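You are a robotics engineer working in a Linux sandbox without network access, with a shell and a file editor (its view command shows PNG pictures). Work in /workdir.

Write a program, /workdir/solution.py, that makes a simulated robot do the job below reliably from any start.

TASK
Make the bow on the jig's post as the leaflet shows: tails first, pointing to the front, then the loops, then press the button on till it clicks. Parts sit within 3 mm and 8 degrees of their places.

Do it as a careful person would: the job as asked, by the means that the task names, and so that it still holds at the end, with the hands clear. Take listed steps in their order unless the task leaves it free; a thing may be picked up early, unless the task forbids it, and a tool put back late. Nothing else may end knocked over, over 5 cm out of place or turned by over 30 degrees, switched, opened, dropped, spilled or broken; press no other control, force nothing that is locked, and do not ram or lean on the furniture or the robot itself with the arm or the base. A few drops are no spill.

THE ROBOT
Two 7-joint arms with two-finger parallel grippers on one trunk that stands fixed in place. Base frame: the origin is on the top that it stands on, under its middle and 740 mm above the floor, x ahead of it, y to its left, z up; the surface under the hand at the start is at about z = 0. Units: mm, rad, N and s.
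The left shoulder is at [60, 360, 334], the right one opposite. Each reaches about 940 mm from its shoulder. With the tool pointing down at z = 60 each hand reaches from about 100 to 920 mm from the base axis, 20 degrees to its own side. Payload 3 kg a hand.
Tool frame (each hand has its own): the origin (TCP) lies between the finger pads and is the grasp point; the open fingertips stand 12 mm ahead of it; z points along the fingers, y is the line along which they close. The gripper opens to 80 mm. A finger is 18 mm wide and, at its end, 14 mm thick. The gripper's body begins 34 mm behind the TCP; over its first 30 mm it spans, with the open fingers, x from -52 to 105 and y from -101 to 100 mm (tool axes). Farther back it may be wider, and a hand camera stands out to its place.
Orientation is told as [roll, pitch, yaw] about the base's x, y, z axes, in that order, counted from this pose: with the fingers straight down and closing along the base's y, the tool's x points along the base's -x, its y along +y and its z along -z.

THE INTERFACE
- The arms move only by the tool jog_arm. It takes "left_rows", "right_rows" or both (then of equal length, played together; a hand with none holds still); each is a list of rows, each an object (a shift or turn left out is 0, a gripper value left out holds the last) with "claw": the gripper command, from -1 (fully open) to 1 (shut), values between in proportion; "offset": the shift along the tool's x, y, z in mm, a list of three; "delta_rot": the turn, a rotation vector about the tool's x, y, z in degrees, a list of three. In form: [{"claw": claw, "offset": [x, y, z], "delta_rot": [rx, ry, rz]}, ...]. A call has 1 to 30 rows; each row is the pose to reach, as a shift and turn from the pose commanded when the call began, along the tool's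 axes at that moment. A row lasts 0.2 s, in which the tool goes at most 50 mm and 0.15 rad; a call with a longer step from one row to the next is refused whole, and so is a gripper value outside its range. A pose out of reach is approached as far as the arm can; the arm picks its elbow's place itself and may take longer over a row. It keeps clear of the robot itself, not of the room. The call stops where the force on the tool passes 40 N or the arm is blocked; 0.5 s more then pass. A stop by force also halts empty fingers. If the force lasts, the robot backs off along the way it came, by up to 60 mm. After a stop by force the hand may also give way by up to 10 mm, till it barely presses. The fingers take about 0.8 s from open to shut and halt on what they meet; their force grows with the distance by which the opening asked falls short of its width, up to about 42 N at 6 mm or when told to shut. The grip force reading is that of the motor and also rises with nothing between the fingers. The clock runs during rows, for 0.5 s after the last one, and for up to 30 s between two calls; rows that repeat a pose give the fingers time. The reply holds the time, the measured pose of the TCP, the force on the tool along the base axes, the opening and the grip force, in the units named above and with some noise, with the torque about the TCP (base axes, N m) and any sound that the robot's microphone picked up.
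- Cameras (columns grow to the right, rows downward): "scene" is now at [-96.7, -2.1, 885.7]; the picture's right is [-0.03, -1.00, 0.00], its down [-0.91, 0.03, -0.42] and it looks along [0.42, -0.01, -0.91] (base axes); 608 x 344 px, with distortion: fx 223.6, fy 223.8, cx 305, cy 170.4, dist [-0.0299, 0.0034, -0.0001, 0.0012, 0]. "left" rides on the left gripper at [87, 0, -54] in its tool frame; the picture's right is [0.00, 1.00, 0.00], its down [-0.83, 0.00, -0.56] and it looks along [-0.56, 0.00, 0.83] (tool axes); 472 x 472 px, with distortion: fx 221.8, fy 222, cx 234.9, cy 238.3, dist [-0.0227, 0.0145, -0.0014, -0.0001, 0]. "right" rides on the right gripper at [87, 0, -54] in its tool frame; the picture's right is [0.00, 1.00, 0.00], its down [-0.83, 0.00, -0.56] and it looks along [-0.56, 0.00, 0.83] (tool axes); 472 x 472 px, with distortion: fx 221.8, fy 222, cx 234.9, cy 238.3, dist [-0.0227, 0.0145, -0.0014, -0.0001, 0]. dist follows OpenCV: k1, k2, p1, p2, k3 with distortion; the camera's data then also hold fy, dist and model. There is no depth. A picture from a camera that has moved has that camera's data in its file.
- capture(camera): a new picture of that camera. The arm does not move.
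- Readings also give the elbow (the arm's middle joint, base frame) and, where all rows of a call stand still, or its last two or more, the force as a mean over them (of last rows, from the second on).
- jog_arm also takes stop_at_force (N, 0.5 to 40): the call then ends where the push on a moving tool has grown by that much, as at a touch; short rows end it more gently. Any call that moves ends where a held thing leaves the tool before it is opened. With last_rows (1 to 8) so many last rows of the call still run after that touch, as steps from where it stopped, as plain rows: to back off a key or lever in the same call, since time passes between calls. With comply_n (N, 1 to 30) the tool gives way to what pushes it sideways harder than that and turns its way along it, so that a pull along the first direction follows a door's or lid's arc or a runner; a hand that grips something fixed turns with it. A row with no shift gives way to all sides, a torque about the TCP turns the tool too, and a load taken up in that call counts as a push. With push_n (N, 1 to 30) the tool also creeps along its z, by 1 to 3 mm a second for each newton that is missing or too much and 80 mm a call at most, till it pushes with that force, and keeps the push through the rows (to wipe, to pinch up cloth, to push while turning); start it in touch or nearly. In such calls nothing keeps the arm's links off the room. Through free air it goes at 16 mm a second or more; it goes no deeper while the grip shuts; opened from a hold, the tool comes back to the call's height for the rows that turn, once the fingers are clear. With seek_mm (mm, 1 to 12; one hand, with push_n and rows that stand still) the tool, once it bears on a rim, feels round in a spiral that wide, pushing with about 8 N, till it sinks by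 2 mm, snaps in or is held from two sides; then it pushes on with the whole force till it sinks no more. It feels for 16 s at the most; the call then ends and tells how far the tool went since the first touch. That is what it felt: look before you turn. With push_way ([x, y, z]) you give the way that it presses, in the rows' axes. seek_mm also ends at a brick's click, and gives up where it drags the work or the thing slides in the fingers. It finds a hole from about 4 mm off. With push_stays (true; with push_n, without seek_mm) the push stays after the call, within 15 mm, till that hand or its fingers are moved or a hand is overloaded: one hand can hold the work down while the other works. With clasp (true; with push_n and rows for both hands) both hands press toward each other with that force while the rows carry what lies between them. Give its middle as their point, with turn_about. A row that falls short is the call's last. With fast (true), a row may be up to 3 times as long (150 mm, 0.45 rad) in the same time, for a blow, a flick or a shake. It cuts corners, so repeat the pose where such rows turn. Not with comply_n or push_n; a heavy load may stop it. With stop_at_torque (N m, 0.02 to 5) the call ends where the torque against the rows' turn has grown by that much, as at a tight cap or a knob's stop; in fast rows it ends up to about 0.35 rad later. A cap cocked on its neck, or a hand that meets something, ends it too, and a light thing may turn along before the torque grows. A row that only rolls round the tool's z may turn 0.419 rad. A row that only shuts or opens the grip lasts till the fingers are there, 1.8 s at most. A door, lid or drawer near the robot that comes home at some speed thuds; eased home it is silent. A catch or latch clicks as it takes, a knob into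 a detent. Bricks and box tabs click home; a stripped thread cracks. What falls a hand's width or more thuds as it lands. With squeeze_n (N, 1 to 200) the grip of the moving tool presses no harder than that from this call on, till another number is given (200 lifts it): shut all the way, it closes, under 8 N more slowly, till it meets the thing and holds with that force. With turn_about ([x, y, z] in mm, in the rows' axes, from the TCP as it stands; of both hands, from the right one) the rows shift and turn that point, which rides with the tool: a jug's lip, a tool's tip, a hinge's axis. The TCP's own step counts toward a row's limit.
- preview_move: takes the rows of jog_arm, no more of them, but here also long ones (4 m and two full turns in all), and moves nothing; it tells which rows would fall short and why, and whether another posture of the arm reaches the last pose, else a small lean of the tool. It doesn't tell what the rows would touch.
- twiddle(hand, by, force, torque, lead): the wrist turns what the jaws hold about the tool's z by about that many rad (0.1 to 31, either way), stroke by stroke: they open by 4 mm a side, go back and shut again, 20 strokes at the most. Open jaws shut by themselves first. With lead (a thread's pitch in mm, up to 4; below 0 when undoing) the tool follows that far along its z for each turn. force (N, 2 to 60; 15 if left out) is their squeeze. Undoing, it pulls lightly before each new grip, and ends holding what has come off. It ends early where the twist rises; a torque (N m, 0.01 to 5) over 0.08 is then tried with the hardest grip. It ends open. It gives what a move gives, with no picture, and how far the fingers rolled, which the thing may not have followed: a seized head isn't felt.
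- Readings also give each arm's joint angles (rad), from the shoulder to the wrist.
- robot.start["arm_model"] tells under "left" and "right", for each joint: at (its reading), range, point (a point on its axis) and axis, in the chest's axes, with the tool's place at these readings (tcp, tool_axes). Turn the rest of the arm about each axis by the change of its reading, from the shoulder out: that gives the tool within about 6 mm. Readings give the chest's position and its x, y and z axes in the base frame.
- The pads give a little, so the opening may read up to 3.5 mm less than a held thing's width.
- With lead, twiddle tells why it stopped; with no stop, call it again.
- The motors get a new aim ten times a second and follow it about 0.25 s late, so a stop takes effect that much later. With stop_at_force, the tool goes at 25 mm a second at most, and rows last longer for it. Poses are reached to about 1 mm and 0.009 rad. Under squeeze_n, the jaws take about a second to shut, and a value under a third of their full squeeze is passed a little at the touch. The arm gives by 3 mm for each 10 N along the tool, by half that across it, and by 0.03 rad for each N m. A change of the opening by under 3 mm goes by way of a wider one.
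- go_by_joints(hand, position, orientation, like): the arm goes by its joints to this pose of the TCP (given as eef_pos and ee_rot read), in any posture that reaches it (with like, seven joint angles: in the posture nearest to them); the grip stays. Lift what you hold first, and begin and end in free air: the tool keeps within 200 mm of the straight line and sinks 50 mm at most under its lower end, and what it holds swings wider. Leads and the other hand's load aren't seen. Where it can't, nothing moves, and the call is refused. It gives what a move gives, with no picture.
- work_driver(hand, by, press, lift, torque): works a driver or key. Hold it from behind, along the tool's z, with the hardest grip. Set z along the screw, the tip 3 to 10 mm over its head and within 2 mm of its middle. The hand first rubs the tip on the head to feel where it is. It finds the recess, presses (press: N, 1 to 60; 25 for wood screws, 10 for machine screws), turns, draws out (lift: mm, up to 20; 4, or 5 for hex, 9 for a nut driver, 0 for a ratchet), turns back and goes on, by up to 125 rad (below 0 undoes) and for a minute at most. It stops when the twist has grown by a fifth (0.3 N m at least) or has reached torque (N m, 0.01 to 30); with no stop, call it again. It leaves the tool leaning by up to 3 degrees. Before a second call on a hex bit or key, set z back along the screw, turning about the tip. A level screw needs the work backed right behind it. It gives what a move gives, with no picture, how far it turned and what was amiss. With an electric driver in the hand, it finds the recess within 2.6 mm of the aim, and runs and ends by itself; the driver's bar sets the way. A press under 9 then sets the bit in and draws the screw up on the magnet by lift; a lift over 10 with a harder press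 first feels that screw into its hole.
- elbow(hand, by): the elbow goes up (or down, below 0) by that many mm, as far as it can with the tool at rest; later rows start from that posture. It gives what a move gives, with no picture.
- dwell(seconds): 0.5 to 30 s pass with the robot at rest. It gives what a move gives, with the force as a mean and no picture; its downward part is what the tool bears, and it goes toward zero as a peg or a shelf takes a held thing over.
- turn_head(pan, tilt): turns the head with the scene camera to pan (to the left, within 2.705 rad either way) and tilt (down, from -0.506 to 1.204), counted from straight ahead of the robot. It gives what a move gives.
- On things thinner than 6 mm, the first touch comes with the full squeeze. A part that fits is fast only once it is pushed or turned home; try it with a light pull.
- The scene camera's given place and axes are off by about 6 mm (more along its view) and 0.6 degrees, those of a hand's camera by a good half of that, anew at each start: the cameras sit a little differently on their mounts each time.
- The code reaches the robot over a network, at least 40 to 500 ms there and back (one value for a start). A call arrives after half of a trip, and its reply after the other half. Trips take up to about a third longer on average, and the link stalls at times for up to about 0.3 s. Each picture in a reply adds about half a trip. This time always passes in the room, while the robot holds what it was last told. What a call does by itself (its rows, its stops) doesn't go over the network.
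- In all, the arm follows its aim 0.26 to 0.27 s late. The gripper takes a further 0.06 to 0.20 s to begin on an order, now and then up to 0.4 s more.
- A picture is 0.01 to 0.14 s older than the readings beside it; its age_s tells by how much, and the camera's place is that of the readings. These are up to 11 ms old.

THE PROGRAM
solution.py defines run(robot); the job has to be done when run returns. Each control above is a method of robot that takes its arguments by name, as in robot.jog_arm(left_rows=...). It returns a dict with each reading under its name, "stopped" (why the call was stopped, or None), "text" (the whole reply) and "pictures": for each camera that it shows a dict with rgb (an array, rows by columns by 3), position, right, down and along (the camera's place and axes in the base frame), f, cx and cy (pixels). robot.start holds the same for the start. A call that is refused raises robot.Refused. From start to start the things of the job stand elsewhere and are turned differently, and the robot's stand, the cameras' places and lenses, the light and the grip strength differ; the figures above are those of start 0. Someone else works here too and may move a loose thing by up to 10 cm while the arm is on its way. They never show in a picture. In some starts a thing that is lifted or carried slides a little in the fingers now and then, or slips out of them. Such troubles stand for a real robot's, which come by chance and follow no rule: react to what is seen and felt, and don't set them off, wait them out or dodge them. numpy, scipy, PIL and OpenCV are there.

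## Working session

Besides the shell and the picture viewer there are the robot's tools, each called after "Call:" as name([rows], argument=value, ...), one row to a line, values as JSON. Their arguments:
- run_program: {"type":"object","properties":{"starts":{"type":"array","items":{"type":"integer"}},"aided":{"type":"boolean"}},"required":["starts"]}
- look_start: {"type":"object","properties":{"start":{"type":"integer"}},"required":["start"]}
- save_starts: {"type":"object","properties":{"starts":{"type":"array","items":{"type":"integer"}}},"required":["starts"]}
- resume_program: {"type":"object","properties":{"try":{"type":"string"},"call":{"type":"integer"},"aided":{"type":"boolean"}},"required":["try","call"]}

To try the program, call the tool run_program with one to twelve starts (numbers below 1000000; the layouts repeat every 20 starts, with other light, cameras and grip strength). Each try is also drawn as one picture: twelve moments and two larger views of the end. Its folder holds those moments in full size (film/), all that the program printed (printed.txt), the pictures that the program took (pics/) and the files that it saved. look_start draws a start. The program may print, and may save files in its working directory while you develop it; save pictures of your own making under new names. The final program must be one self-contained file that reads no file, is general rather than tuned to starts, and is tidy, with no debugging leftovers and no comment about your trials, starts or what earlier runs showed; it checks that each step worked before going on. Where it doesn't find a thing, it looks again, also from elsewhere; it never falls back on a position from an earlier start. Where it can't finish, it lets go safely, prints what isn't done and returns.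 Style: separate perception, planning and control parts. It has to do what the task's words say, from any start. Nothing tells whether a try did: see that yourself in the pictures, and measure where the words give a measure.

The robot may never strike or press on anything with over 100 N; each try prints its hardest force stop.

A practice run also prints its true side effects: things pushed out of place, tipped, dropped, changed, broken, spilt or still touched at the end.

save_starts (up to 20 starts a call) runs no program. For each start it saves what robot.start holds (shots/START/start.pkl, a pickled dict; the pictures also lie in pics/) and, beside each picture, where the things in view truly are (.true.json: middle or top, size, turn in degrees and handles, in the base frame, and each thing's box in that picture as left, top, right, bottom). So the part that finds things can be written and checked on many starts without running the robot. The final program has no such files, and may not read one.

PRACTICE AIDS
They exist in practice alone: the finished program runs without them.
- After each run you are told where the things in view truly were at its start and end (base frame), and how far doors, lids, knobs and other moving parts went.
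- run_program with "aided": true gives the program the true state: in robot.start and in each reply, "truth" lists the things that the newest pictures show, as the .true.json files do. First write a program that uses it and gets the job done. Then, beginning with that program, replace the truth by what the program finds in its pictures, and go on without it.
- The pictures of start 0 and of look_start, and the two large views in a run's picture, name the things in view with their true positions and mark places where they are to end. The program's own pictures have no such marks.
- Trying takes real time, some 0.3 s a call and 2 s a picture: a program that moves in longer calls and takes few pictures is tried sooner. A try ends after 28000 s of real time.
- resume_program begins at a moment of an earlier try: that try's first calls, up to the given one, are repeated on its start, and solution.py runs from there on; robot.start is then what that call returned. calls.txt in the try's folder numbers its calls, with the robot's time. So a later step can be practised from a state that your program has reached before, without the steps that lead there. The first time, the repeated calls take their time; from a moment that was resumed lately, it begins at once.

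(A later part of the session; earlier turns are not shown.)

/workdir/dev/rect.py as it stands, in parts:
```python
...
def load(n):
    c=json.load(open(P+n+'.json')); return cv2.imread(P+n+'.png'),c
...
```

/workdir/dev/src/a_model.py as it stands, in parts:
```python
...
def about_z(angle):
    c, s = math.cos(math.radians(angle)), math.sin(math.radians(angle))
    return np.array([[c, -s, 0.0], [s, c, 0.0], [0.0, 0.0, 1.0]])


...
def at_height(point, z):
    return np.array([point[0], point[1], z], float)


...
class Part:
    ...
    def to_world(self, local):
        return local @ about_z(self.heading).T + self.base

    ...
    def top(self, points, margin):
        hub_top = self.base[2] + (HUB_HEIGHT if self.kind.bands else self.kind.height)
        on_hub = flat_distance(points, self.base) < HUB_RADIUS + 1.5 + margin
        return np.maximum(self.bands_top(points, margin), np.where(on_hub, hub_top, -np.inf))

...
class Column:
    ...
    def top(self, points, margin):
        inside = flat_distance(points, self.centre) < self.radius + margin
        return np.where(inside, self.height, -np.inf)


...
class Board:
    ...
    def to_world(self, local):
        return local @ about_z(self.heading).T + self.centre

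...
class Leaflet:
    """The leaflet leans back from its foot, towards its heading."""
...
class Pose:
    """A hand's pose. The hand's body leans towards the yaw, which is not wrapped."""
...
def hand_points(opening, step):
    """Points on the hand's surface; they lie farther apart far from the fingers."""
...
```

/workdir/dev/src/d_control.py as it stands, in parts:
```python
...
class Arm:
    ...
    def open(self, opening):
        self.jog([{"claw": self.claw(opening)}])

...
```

```bash
cd /workdir; for s in 20 21 22 24 25 28 29; do echo "== $s"; grep -E "^[a-z].*\[|plan|go failed|STOP|MOVED|SLID|elbow|park|LOST|preview|DONE" runs/020_start$s/printed.txt | sed -E 's/anchor \[0 0 2\] //; s/ cpu.*//; s/\(1 is at the shoulder\)//; s/; another posture.*//; s/goal \[[^]]*\]//' | awk '/^[a-z]/{printf "\n%s", substr($0,1,32); next} {gsub(/ +/," "); printf " |%s", substr($0,1,110)}'; echo; done
```

```text
== 20

tails [486. 284.   0.] -23.0 | plan left twist 190 lean 30 post False -113 cost 47
tails [487. 284.   0.] 247.0 | plan left twist -10 lean 40 post True 0 cost 30 | preview: 8: joint 7 at its end ; short by 1.0 mm and 1.169 rad | plan left twist -10 lean 45 post True 0 cost 32 | preview: 8: joint 7 at its end ; short by 1.0 mm and 1.169 rad | plan left twist -20 lean 40 post True 0 cost 46 | preview: 8: joint 7 at its end ; short by 0.0 mm and 1.012 rad | plan left twist -20 lean 45 post True 0 cost 51 | preview: 8: joint 7 at its end ; short by 0.0 mm and 1.012 rad | plan left twist 180 lean 40 post False 247 cost 4
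tails [487. 284.   0.] 247.0 | plan left twist -10 lean 40 post True 0 cost 30
snowflake loops [196. 267.   0.] | plan left twist 0 lean 45 anchor [74. 0. 2.] post False -142 cost 60 | MOVED
snowflake loops [246. 290.   0.] | plan left twist 160 lean 30 post True 120 cost 52 | elbow [-1.009, -0.747, 0.752, 2.548, 0.515, 1.23, -0.433] -> [-0.518, -0.567, 0.333, 2.573, 0.195, 1.115, -0.
striped loops [ 174. -207.    0. | plan right twist 170 lean 30 post True 240 cost 25 | preview: 18: the arm would meet the robot's body; short by 8.0 mm and 0.035 rad | plan right twist 160 lean 30 post True 240 cost 28
dotted loops [ 303. -236.    0.] | plan right twist 180 lean 25 post True 180 cost 8
lime loops [ 467. -249.    0.] - | plan right twist 180 lean 25 post True 270 cost 3
button [ 489. -362.    0.] -75.0 | plan right twist 0 lean 15 anchor [ 0 0 11] post True 90 cost 1 |DONE [('tail', 1.0, 0.0), ('snow', 0.0, 0.0), ('stri', 0.0, 0.0), ('dott', 0.0, 0.0), ('lime', 0.0, 0.0), ('bu
== 21

tails [494. 591.   0.] 3.0 | plan left twist 180 lean 30 post False -87 cost 43
tails [455. 591.   0.] -87.0 | plan left twist -10 lean 35 post True 0 cost 41
snowflake loops [151. 543.   0.] | plan left twist 0 lean 30 post True -60 cost 24
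striped loops [224.   1.   0.] - | plan right twist 180 lean 18 post True 60 cost 14 | preview: 21: the arm would meet the other arm; short by 7.0 mm and 1.222 rad | plan right twist 180 lean 25 post True 60 cost 17 | preview: 21: the arm would meet the robot's body; short by 7.0 mm and 1.134 rad | plan right twist 170 lean 18 post True 60 cost 19 | preview: 22: the arm would meet the other arm; short by 9.0 mm and 1.344 rad | plan right twist 170 lean 25 post True 60 cost 19 | preview: 22: the arm would meet the other arm; short by 8.0 mm and 1.257 rad | plan right twist 160 lean 25 post True 60 cost 20 | preview: 23: the arm would meet the other arm; short by 7.0 mm and 1.292 rad | plan right twist 180 lean 10 post True 60 cost 25 | preview: 21: the arm would meet the robot's body; short by 8.0 mm and 1.326 rad | plan right twist 190 lean 18 post True 60 cost 29 | preview: 21: the arm would meet the robot's body; short by 6.0 mm and 1.047 rad | plan right twist 170 lean 10 post True 60 cost 30 | preview: 22: the arm would meet the other arm; short by 10.0 mm and 1.449 rad | plan right twist 160 lean 30 post True 60 cost 30 | preview: 23: the arm would meet the other arm; short by 4.0 mm and 1.222 rad | plan right twist 170 lean 30 post True 60 cost 31 | preview: 22: the arm would meet the other arm; short by 37.0 mm and 5.62 rad | plan right twist 190 lean 30 post True 60 cost 33 | preview: 21: joint 7 at its end ; short by 5.0 mm and 0.838 rad | plan right twist 180 lean 30 post True 60 cost 34 | preview: 21: joint 7 at its end ; short by 6.0 mm and 1.065 rad | plan right twist 180 lean 25 post False -85 cost 2
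striped loops [224.   2.   0.] - | plan right twist 180 lean 18 post True 60 cost 14
dotted loops [308. -12.   0.] -8 | plan right twist 180 lean 25 post True 0 cost 13
lime loops [532.  68.   0.] -108 | plan right twist 180 lean -12 post True 270 cost 23
button [533. -45.   0.] -52.0 | plan right twist 0 lean -15 anchor [ 0 0 11] post True 90 cost 12 |DONE [('tail', -2.0, 0.0), ('snow', -2.0, 0.0), ('stri', 0.0, 0.0), ('dott', 0.0, 0.0), ('lime', 0.0, 0.0), ('
== 22

tails [577. 604.   0.] -42.0 | plan left twist 10 lean 35 post True 0 cost 11
snowflake loops [163. 548.   0.] | plan left twist 180 lean 30 post True 120 cost 21
striped loops [159. 114.   0.] - | plan right twist 180 lean 18 post True 60 cost 12 | preview: 20: the arm would meet the other arm; short by 29.0 mm and 5.463 rad | plan right twist 170 lean 18 post True 60 cost 17 | preview: 21: the arm would meet the robot's body; short by 8.0 mm and 1.257 rad | plan right twist 180 lean 10 post True 60 cost 23 | preview: 20: the arm would meet the other arm; short by 8.0 mm and 1.763 rad | plan right twist 190 lean 18 post True 60 cost 27 | preview: 19: the arm would meet the robot's body; short by 6.0 mm and 1.414 rad | plan right twist 170 lean 10 post True 60 cost 28 | preview: 21: the arm would meet the other arm; short by 11.0 mm and 1.868 rad | plan left twist 0 lean 25 post True 60 cost 29
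dotted loops [324.  -4.   0.] -8 | plan right twist 180 lean 25 post True 0 cost 13
lime loops [454.  50.   0.] -109 | plan left twist 0 lean 25 post True 270 cost 29
button [585. -38.   0.] -26.0 | plan right twist 0 lean -15 anchor [ 0 0 11] post True 90 cost 11 |DONE [('tail', 0.0, 0.0), ('snow', -4.0, 0.0), ('stri', 0.0, 0.0), ('dott', 0.0, 0.0), ('lime', 0.0, 0.0), ('b
== 24

tails [536. 408.   0.] -7.0 | plan left twist 0 lean 40 post True 0 cost 3
snowflake loops [252. 423.   0.] | plan left twist -10 lean 30 post True -60 cost 35
striped loops [154. -74.   0.] - | elbow [1.637, 0.894, -2.238, 2.522, 0.682, 1.344, -0.579] -> [2.206, 0.585, -2.681, 2.566, 0.276, 1.131, -0.2 | plan right twist 180 lean 25 post True 240 cost 3
dotted loops [ 346. -196.    0.] | plan right twist 190 lean 25 post True 180 cost 12
lime loops [ 443. -132.    0.] - | plan right twist 190 lean 25 post True 270 cost 7
button [ 463. -243.    0.] -106. | plan right twist 0 lean 15 anchor [ 0 0 11] post True 90 cost 1 | STOP stopped in row 11 (right hand): the held thing left the tool; the commanded pose is now the measured one | go failed on the way right [360.3 114.3 129.5] [90. 15.] wanted [359. 120. 124. 90. 15.] [0.607, 0.485, 0.461 | elbow -> [0.874, 0.443, 0.175, 1.986, -0.255, 0.965, -0.358] | LOST
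button [399. -25.   0.] -100.0 | plan right twist 0 lean 0 anchor [ 0 0 11] post True 90 cost 6 | MOVED
button [459. -46.   0.] -101.0 | plan right twist 0 lean 15 anchor [ 0 0 11] post True 90 cost 6 |DONE [('tail', 0.0, 0.0), ('snow', -1.0, 0.0), ('stri', 5.0, 0.0), ('dott', 0.0, 0.0), ('lime', 0.0, 0.0), ('b
== 25

tails [521. 417.   0.] 10.0 | plan left twist 0 lean 40 post True 0 cost 4
snowflake loops [232. 345.   0.] | plan left twist -20 lean 30 post True -60 cost 55 | SLID
striped loops [ 220. -193.    0. | elbow [1.637, 0.892, -2.239, 2.52, 0.677, 1.346, -0.581] -> [2.215, 0.583, -2.693, 2.564, 0.269, 1.134, -0.22 | plan right twist 0 lean 25 post True 60 cost 3
dotted loops [ 368. -145.    0.] | plan right twist 180 lean 25 post True 180 cost 6
lime loops [ 489. -141.    0.] - | plan right twist 180 lean 10 post True 270 cost 10
button [ 537. -265.    0.] -139. | plan right twist 0 lean 15 anchor [ 0 0 11] post True 90 cost 1 |DONE [('tail', 0.0, 0.0), ('snow', 2.0, 0.0), ('stri', 7.0, 0.0), ('dott', 4.0, 0.0), ('lime', -3.0, 0.0), ('b
== 28

tails [503. 245.   0.] -22.0 | plan left twist 0 lean 30 post False 8 cost 8
tails [591. 279.   0.] -19.0 | plan left twist 20 lean 40 post True 0 cost 15
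snowflake loops [257. 307.   0.] | plan left twist 180 lean 30 post True 120 cost 28
striped loops [ 217. -300.    0. | elbow [2.044, 0.906, -2.244, 2.524, 0.688, 1.346, -0.59] -> [2.618, 0.593, -2.69, 2.566, 0.276, 1.129, -0.234 | plan right twist 180 lean 45 anchor [-74. 0. 2.] post False -69 cost 63 | STOP stopped in row 19 (right hand): the arm was blocked (arm near the robot's body); the commanded pose is n | go failed on the way right [ 214.8 -239.5 72.1] [104. 43.] wanted [ 189. -227. 72. 111. 45.] [0.34, 0.01, 0.6 | elbow -> [0.339, 0.009, 0.654, 2.974, -0.723, 0.862, -0.145] | STOP stopped in row 3 (right hand): the arm was blocked (arm near the robot's body); the commanded pose is no | go failed on the way right [ 207.9 -235.7 71.8] [106. 43.] wanted [ 189. -227. 72. 111. 45.] [0.363, 0.014, 0 | elbow -> [0.363, 0.014, 0.677, 2.976, -0.719, 0.873, -0.138] | STOP stopped in row 2 (right hand): the arm was blocked (arm near the robot's body); the commanded pose is no | go failed on the way right [ 207.4 -235.4 71.7] [106. 43.] wanted [ 189. -227. 72. 111. 45.] [0.365, 0.016, 0 | elbow -> [0.365, 0.016, 0.677, 2.976, -0.716, 0.874, -0.136]
striped loops [ 217. -300.    0. | plan right twist 180 lean 45 anchor [-74. 0. 2.] post False -69 cost 63 | STOP stopped in row 2 (right hand): the arm was blocked (arm near the robot's body); the commanded pose is no | go failed on the way right [ 205. -234.4 71.6] [107. 43.] wanted [ 189. -227. 72. 111. 45.] [0.374, 0.017, 0. | elbow -> [0.374, 0.017, 0.682, 2.974, -0.714, 0.878, -0.134] | STOP stopped in row 4 (right hand): the held thing left the tool; the commanded pose is now the measured one | LOST
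striped loops [ 216. -294.    0. | plan right twist 180 lean 45 anchor [-74. 0. 2.] post False -69 cost 58 | preview: 26: the arm would meet the robot's body; short by 5.0 mm and 0.0 rad; no clear posture reaches the l | plan right twist 180 lean 35 anchor [-74. 0. 2.] post False -69 cost 73 | preview: 19: the arm would meet the robot's body; short by 17.0 mm and 0.0 rad | plan right twist 180 lean 45 anchor [-74. 0. 2.] post False -69 cost 58 | preview: 23: the arm would meet the robot's body; short by 9.0 mm and 0.0 rad; no clear posture reaches the l | plan right twist 180 lean 35 anchor [-74. 0. 2.] post False -69 cost 73 | preview: 18: the arm would meet the robot's body; short by 9.0 mm and 0.0 rad; no clear posture reaches the l | plan right twist 180 lean 45 anchor [-74. 0. 2.] post False -99 cost 58
striped loops [ 136. -133.    0. | plan right twist 180 lean 25 post True 240 cost 3 | STOP stopped in row 7 (right hand): the held thing left the tool; the commanded pose is now the measured one | go failed on the way right [304.1 -56.3 109.2] [66. 25.] wanted [360. -30. 116. 60. 25.] [0.257, 0.232, 0.653 | elbow -> [0.257, 0.232, 0.653, 2.449, -0.271, 0.965, -0.01] | LOST
striped loops [ 167. -118.    0. | plan right twist 180 lean 25 post True 240 cost 3
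dotted loops [ 354. -309.    0.] | plan right twist 180 lean 30 post True 180 cost 11
lime loops [ 433. -291.    0.] - | plan right twist 180 lean 30 post True 270 cost 5
button [ 513. -283.    0.] -28.0 | plan right twist 0 lean 15 anchor [ 0 0 11] post True 90 cost 3 |DONE [('tail', -3.0, 0.0), ('snow', 0.0, 0.0), ('stri', -1.0, 0.0), ('dott', 0.0, 0.0), ('lime', 6.0, 0.0), ('
== 29

tails [500. 312.   0.] 3.0 | plan left twist 0 lean 40 post True 0 cost 4 | STOP stopped in row 4 (left hand): the held thing left the tool; the commanded pose is now the measured one | LOST
tails [506. 310.   0.] 4.0 | plan left twist 0 lean 40 post True 0 cost 4
snowflake loops [256. 319.   0.] | plan left twist 160 lean 30 post True 120 cost 40
striped loops [ 256. -233.    0. | elbow [1.953, 0.873, -2.272, 2.524, 0.651, 1.33, -0.553] -> [2.648, 0.564, -2.834, 2.567, 0.182, 1.121, -0.14 | plan right twist 180 lean 25 post True 240 cost 3
dotted loops [ 374. -307.    0.] | plan right twist 160 lean 25 post True 0 cost 15
lime loops [ 457. -231.    0.] - | plan right twist 170 lean 25 post True 270 cost 8
button [ 546. -275.    0.] -9.0 | plan right twist 0 lean 0 anchor [ 0 0 11] post True 90 cost 9 |DONE [('tail', 1.0, 0.0), ('snow', 2.0, 0.0), ('stri', -3.0, 0.0), ('dott', 2.0, 0.0), ('lime', 2.0, 0.0), ('b
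```

```bash
cd /workdir; python - <<'EOF'
import pickle
for s in (22,24):
    last=None
    for e in pickle.load(open(f'runs/020_start{s}/log.pkl','rb')):
        t=e['truth'].get('bow leaflet')
        print(s,e['tag'],e['cam'],(t['centre'],t['yaw']) if t else None) if (t is None or (t['centre'],t['yaw'])!=last) else 0
        if t: last=(t['centre'],t['yaw'])
EOF
```

```text
22 start scene ([620.0, 236.0, 133.0], -91.0)
22 shut tails left ([626.0, 238.0, 133.0], -93.0)
22 hover snowflake loops left None
22 shut snowflake loops left None
22 hover striped loops left None
22 shut striped loops left None
24 start scene ([602.0, 74.0, 133.0], -87.0)
24 hover tails left ([604.0, 72.0, 133.0], -88.0)
24 shut tails left ([615.0, 63.0, 133.0], -90.0)
24 hover snowflake loops left None
24 shut snowflake loops left None
24 hover striped loops right None
24 shut striped loops right None
```

```bash
cd /workdir; cat dev/src/a_model.py dev/src/c_plan.py > /tmp/t.py; cat >> /tmp/t.py <<'EOF'
import pickle
for s in (22,24,20,25,29):
  L=pickle.load(open(f'/workdir/runs/020_start{s}/log.pkl','rb'))
  t=L[0]['truth']['bow leaflet']; lf=Leaflet(at_height(t['centre'], 0) - about_z(t['yaw'] + 90) @ (96, 0, 0), t['yaw'] + 90)
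  for e in L:
    if e['tag'] in('hover tails','shut tails'):
        c=e['cam'];R=e['read']; _,lean,yaw=np.degrees(R[c+'_ee_rot']); p=Pose(np.array(R[c+'_eef_pos']),yaw,lean)
        H=hand_points(80,6); P=p.to_world(H)
        for m in range(0,120,2):
            need=lf.top(P,m)-P[:,2]
            if need.max()>0: break
        print(s,e['tag'],np.round(p.tcp),round(yaw),round(lean),'margin',m,H[need.argmax()],np.round(P[need.argmax()]),'wrist',np.round(p.wrist),'elbow',R[c+'_elbow'],np.round(np.degrees(R[c+'_joint angles'])))
EOF
python /tmp/t.py; ls runs/020_start24 runs/020_start24/film
```

```text
22 hover tails [579. 602.  70.] -32 35 margin 12 [ -46.  -88. -165.] [645. 457. 179.] wrist [680. 539. 240.] elbow [312.5, 437.2, 529.9] [-17.  39.  -0. 102. -28.  67. -32.]
22 shut tails [580. 603.  18.] -32 35 margin 12 [ -52.  -52. -265.] [716. 455. 205.] wrist [680. 540. 187.] elbow [327.8, 444.8, 497.1] [-17.  45.  -1. 100. -29.  63. -30.]
24 hover tails [537. 407.  73.] -7 40 margin 10 [ -28. -102. -112.] [617. 294. 140.] wrist [669. 391. 231.] elbow [305.5, 365.9, 548.4] [ -0.  35.  -3. 109.  -5.  76.  -7.]
24 shut tails [539. 407.  18.] -7 40 margin 10 [ -28. -102. -112.] [619. 294.  86.] wrist [671. 391. 177.] elbow [330.9, 366.2, 514.9] [ -0.  42.  -3. 107.  -5.  71.  -7.]
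20 hover tails [485. 284.  70.] 167 30 margin 78 [  9. -40.  12.] [508. 319.  64.] wrist [385. 307. 250.] elbow [219.5, 290.6, 611.9] [ 29.  18. -14. 140. 160.   7.  24.]
20 shut tails [484. 285.  17.] 167 30 margin 52 [108. -20. -50.] [556. 289. 114.] wrist [383. 309. 196.] elbow [248.5, 251.4, 578.4] [ 38.  28. -22. 139. 159.  16.  30.]
20 hover tails [488. 287.  71.] 67 40 margin 20 [  16.5 -102.   -42. ] [588. 260. 114.] wrist [540. 410. 229.] elbow [255.0, 333.3, 596.4] [ 14.  22. -16. 134.  52.  58.  24.]
20 shut tails [488. 287.  16.] 66 40 margin 14 [  22. -102.  -42.] [586. 255.  62.] wrist [542. 409. 174.] elbow [285.7, 328.0, 564.9] [ 13.  31. -13. 131.  57.  55.  18.]
20 hover tails [486. 282.  71.] -123 40 margin 42 [ 9. 54. 12.] [539. 265.  67.] wrist [413. 170. 229.] elbow [209.4, 278.1, 613.1] [ 36.  17. -17. 145. -78.  35. -30.]
20 shut tails [486. 280.  17.] -123 40 margin 12 [-6. 54. 12.] [533. 253.   4.] wrist [414. 170. 177.] elbow [247.4, 258.4, 579.2] [ 35.  27. -17. 141. -84.  31. -22.]
25 hover tails [525. 415.  73.] 10 40 margin 26 [ -22. -102.  -42.] [585. 322.  91.] wrist [655. 437. 232.] elbow [303.7, 373.8, 554.2] [ -2.  33.  -6. 111.   5.  76.  -1.]
25 shut tails [524. 418.  18.] 10 40 margin 26 [   5.5 -102.   -42. ] [565. 322.  53.] wrist [655. 442. 176.] elbow [327.9, 378.4, 521.2] [ -2.  41.  -6. 109.   6.  71.  -1.]
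29 hover tails [502. 313.  70.] 3 40 margin 24 [ -28. -102. -112.] [601. 216. 138.] wrist [635. 320. 228.] elbow [288.7, 332.1, 564.7] [  9.  31.  -5. 117.   7.  73.   2.]
29 shut tails [503. 313.  17.] 2 40 margin 22 [ -28.  -102.   -74.5] [577. 214.  56.] wrist [636. 319. 176.] elbow [316.9, 327.4, 533.4] [  8.  38.  -4. 115.   8.  68.   1.]
29 hover tails [509. 312.  71.] 4 40 margin 22 [ -28. -102.  -62.] [576. 214. 100.] wrist [642. 320. 229.] elbow [296.7, 330.6, 561.7] [  9.  32.  -5. 115.   8.  74.   3.]
29 shut tails [509. 310.  18.] 4 40 margin 20 [ -22. -102.  -52.] [567. 212.  43.] wrist [643. 320. 176.] elbow [320.6, 327.7, 530.1] [  9.  39.  -5. 113.   9.  69.   2.]
runs/020_start24:
calls.txt
film
film.png
log.pkl
pics
printed.txt
solution.py

runs/020_start24/film:
00_0s.png
01_16s.png
02_38s.png
03_62s.png
04_83s.png
05_102s.png
06_128s.png
07_153s.png
08_183s.png
09_216s.png
10_255s.png
11_289s.png
```

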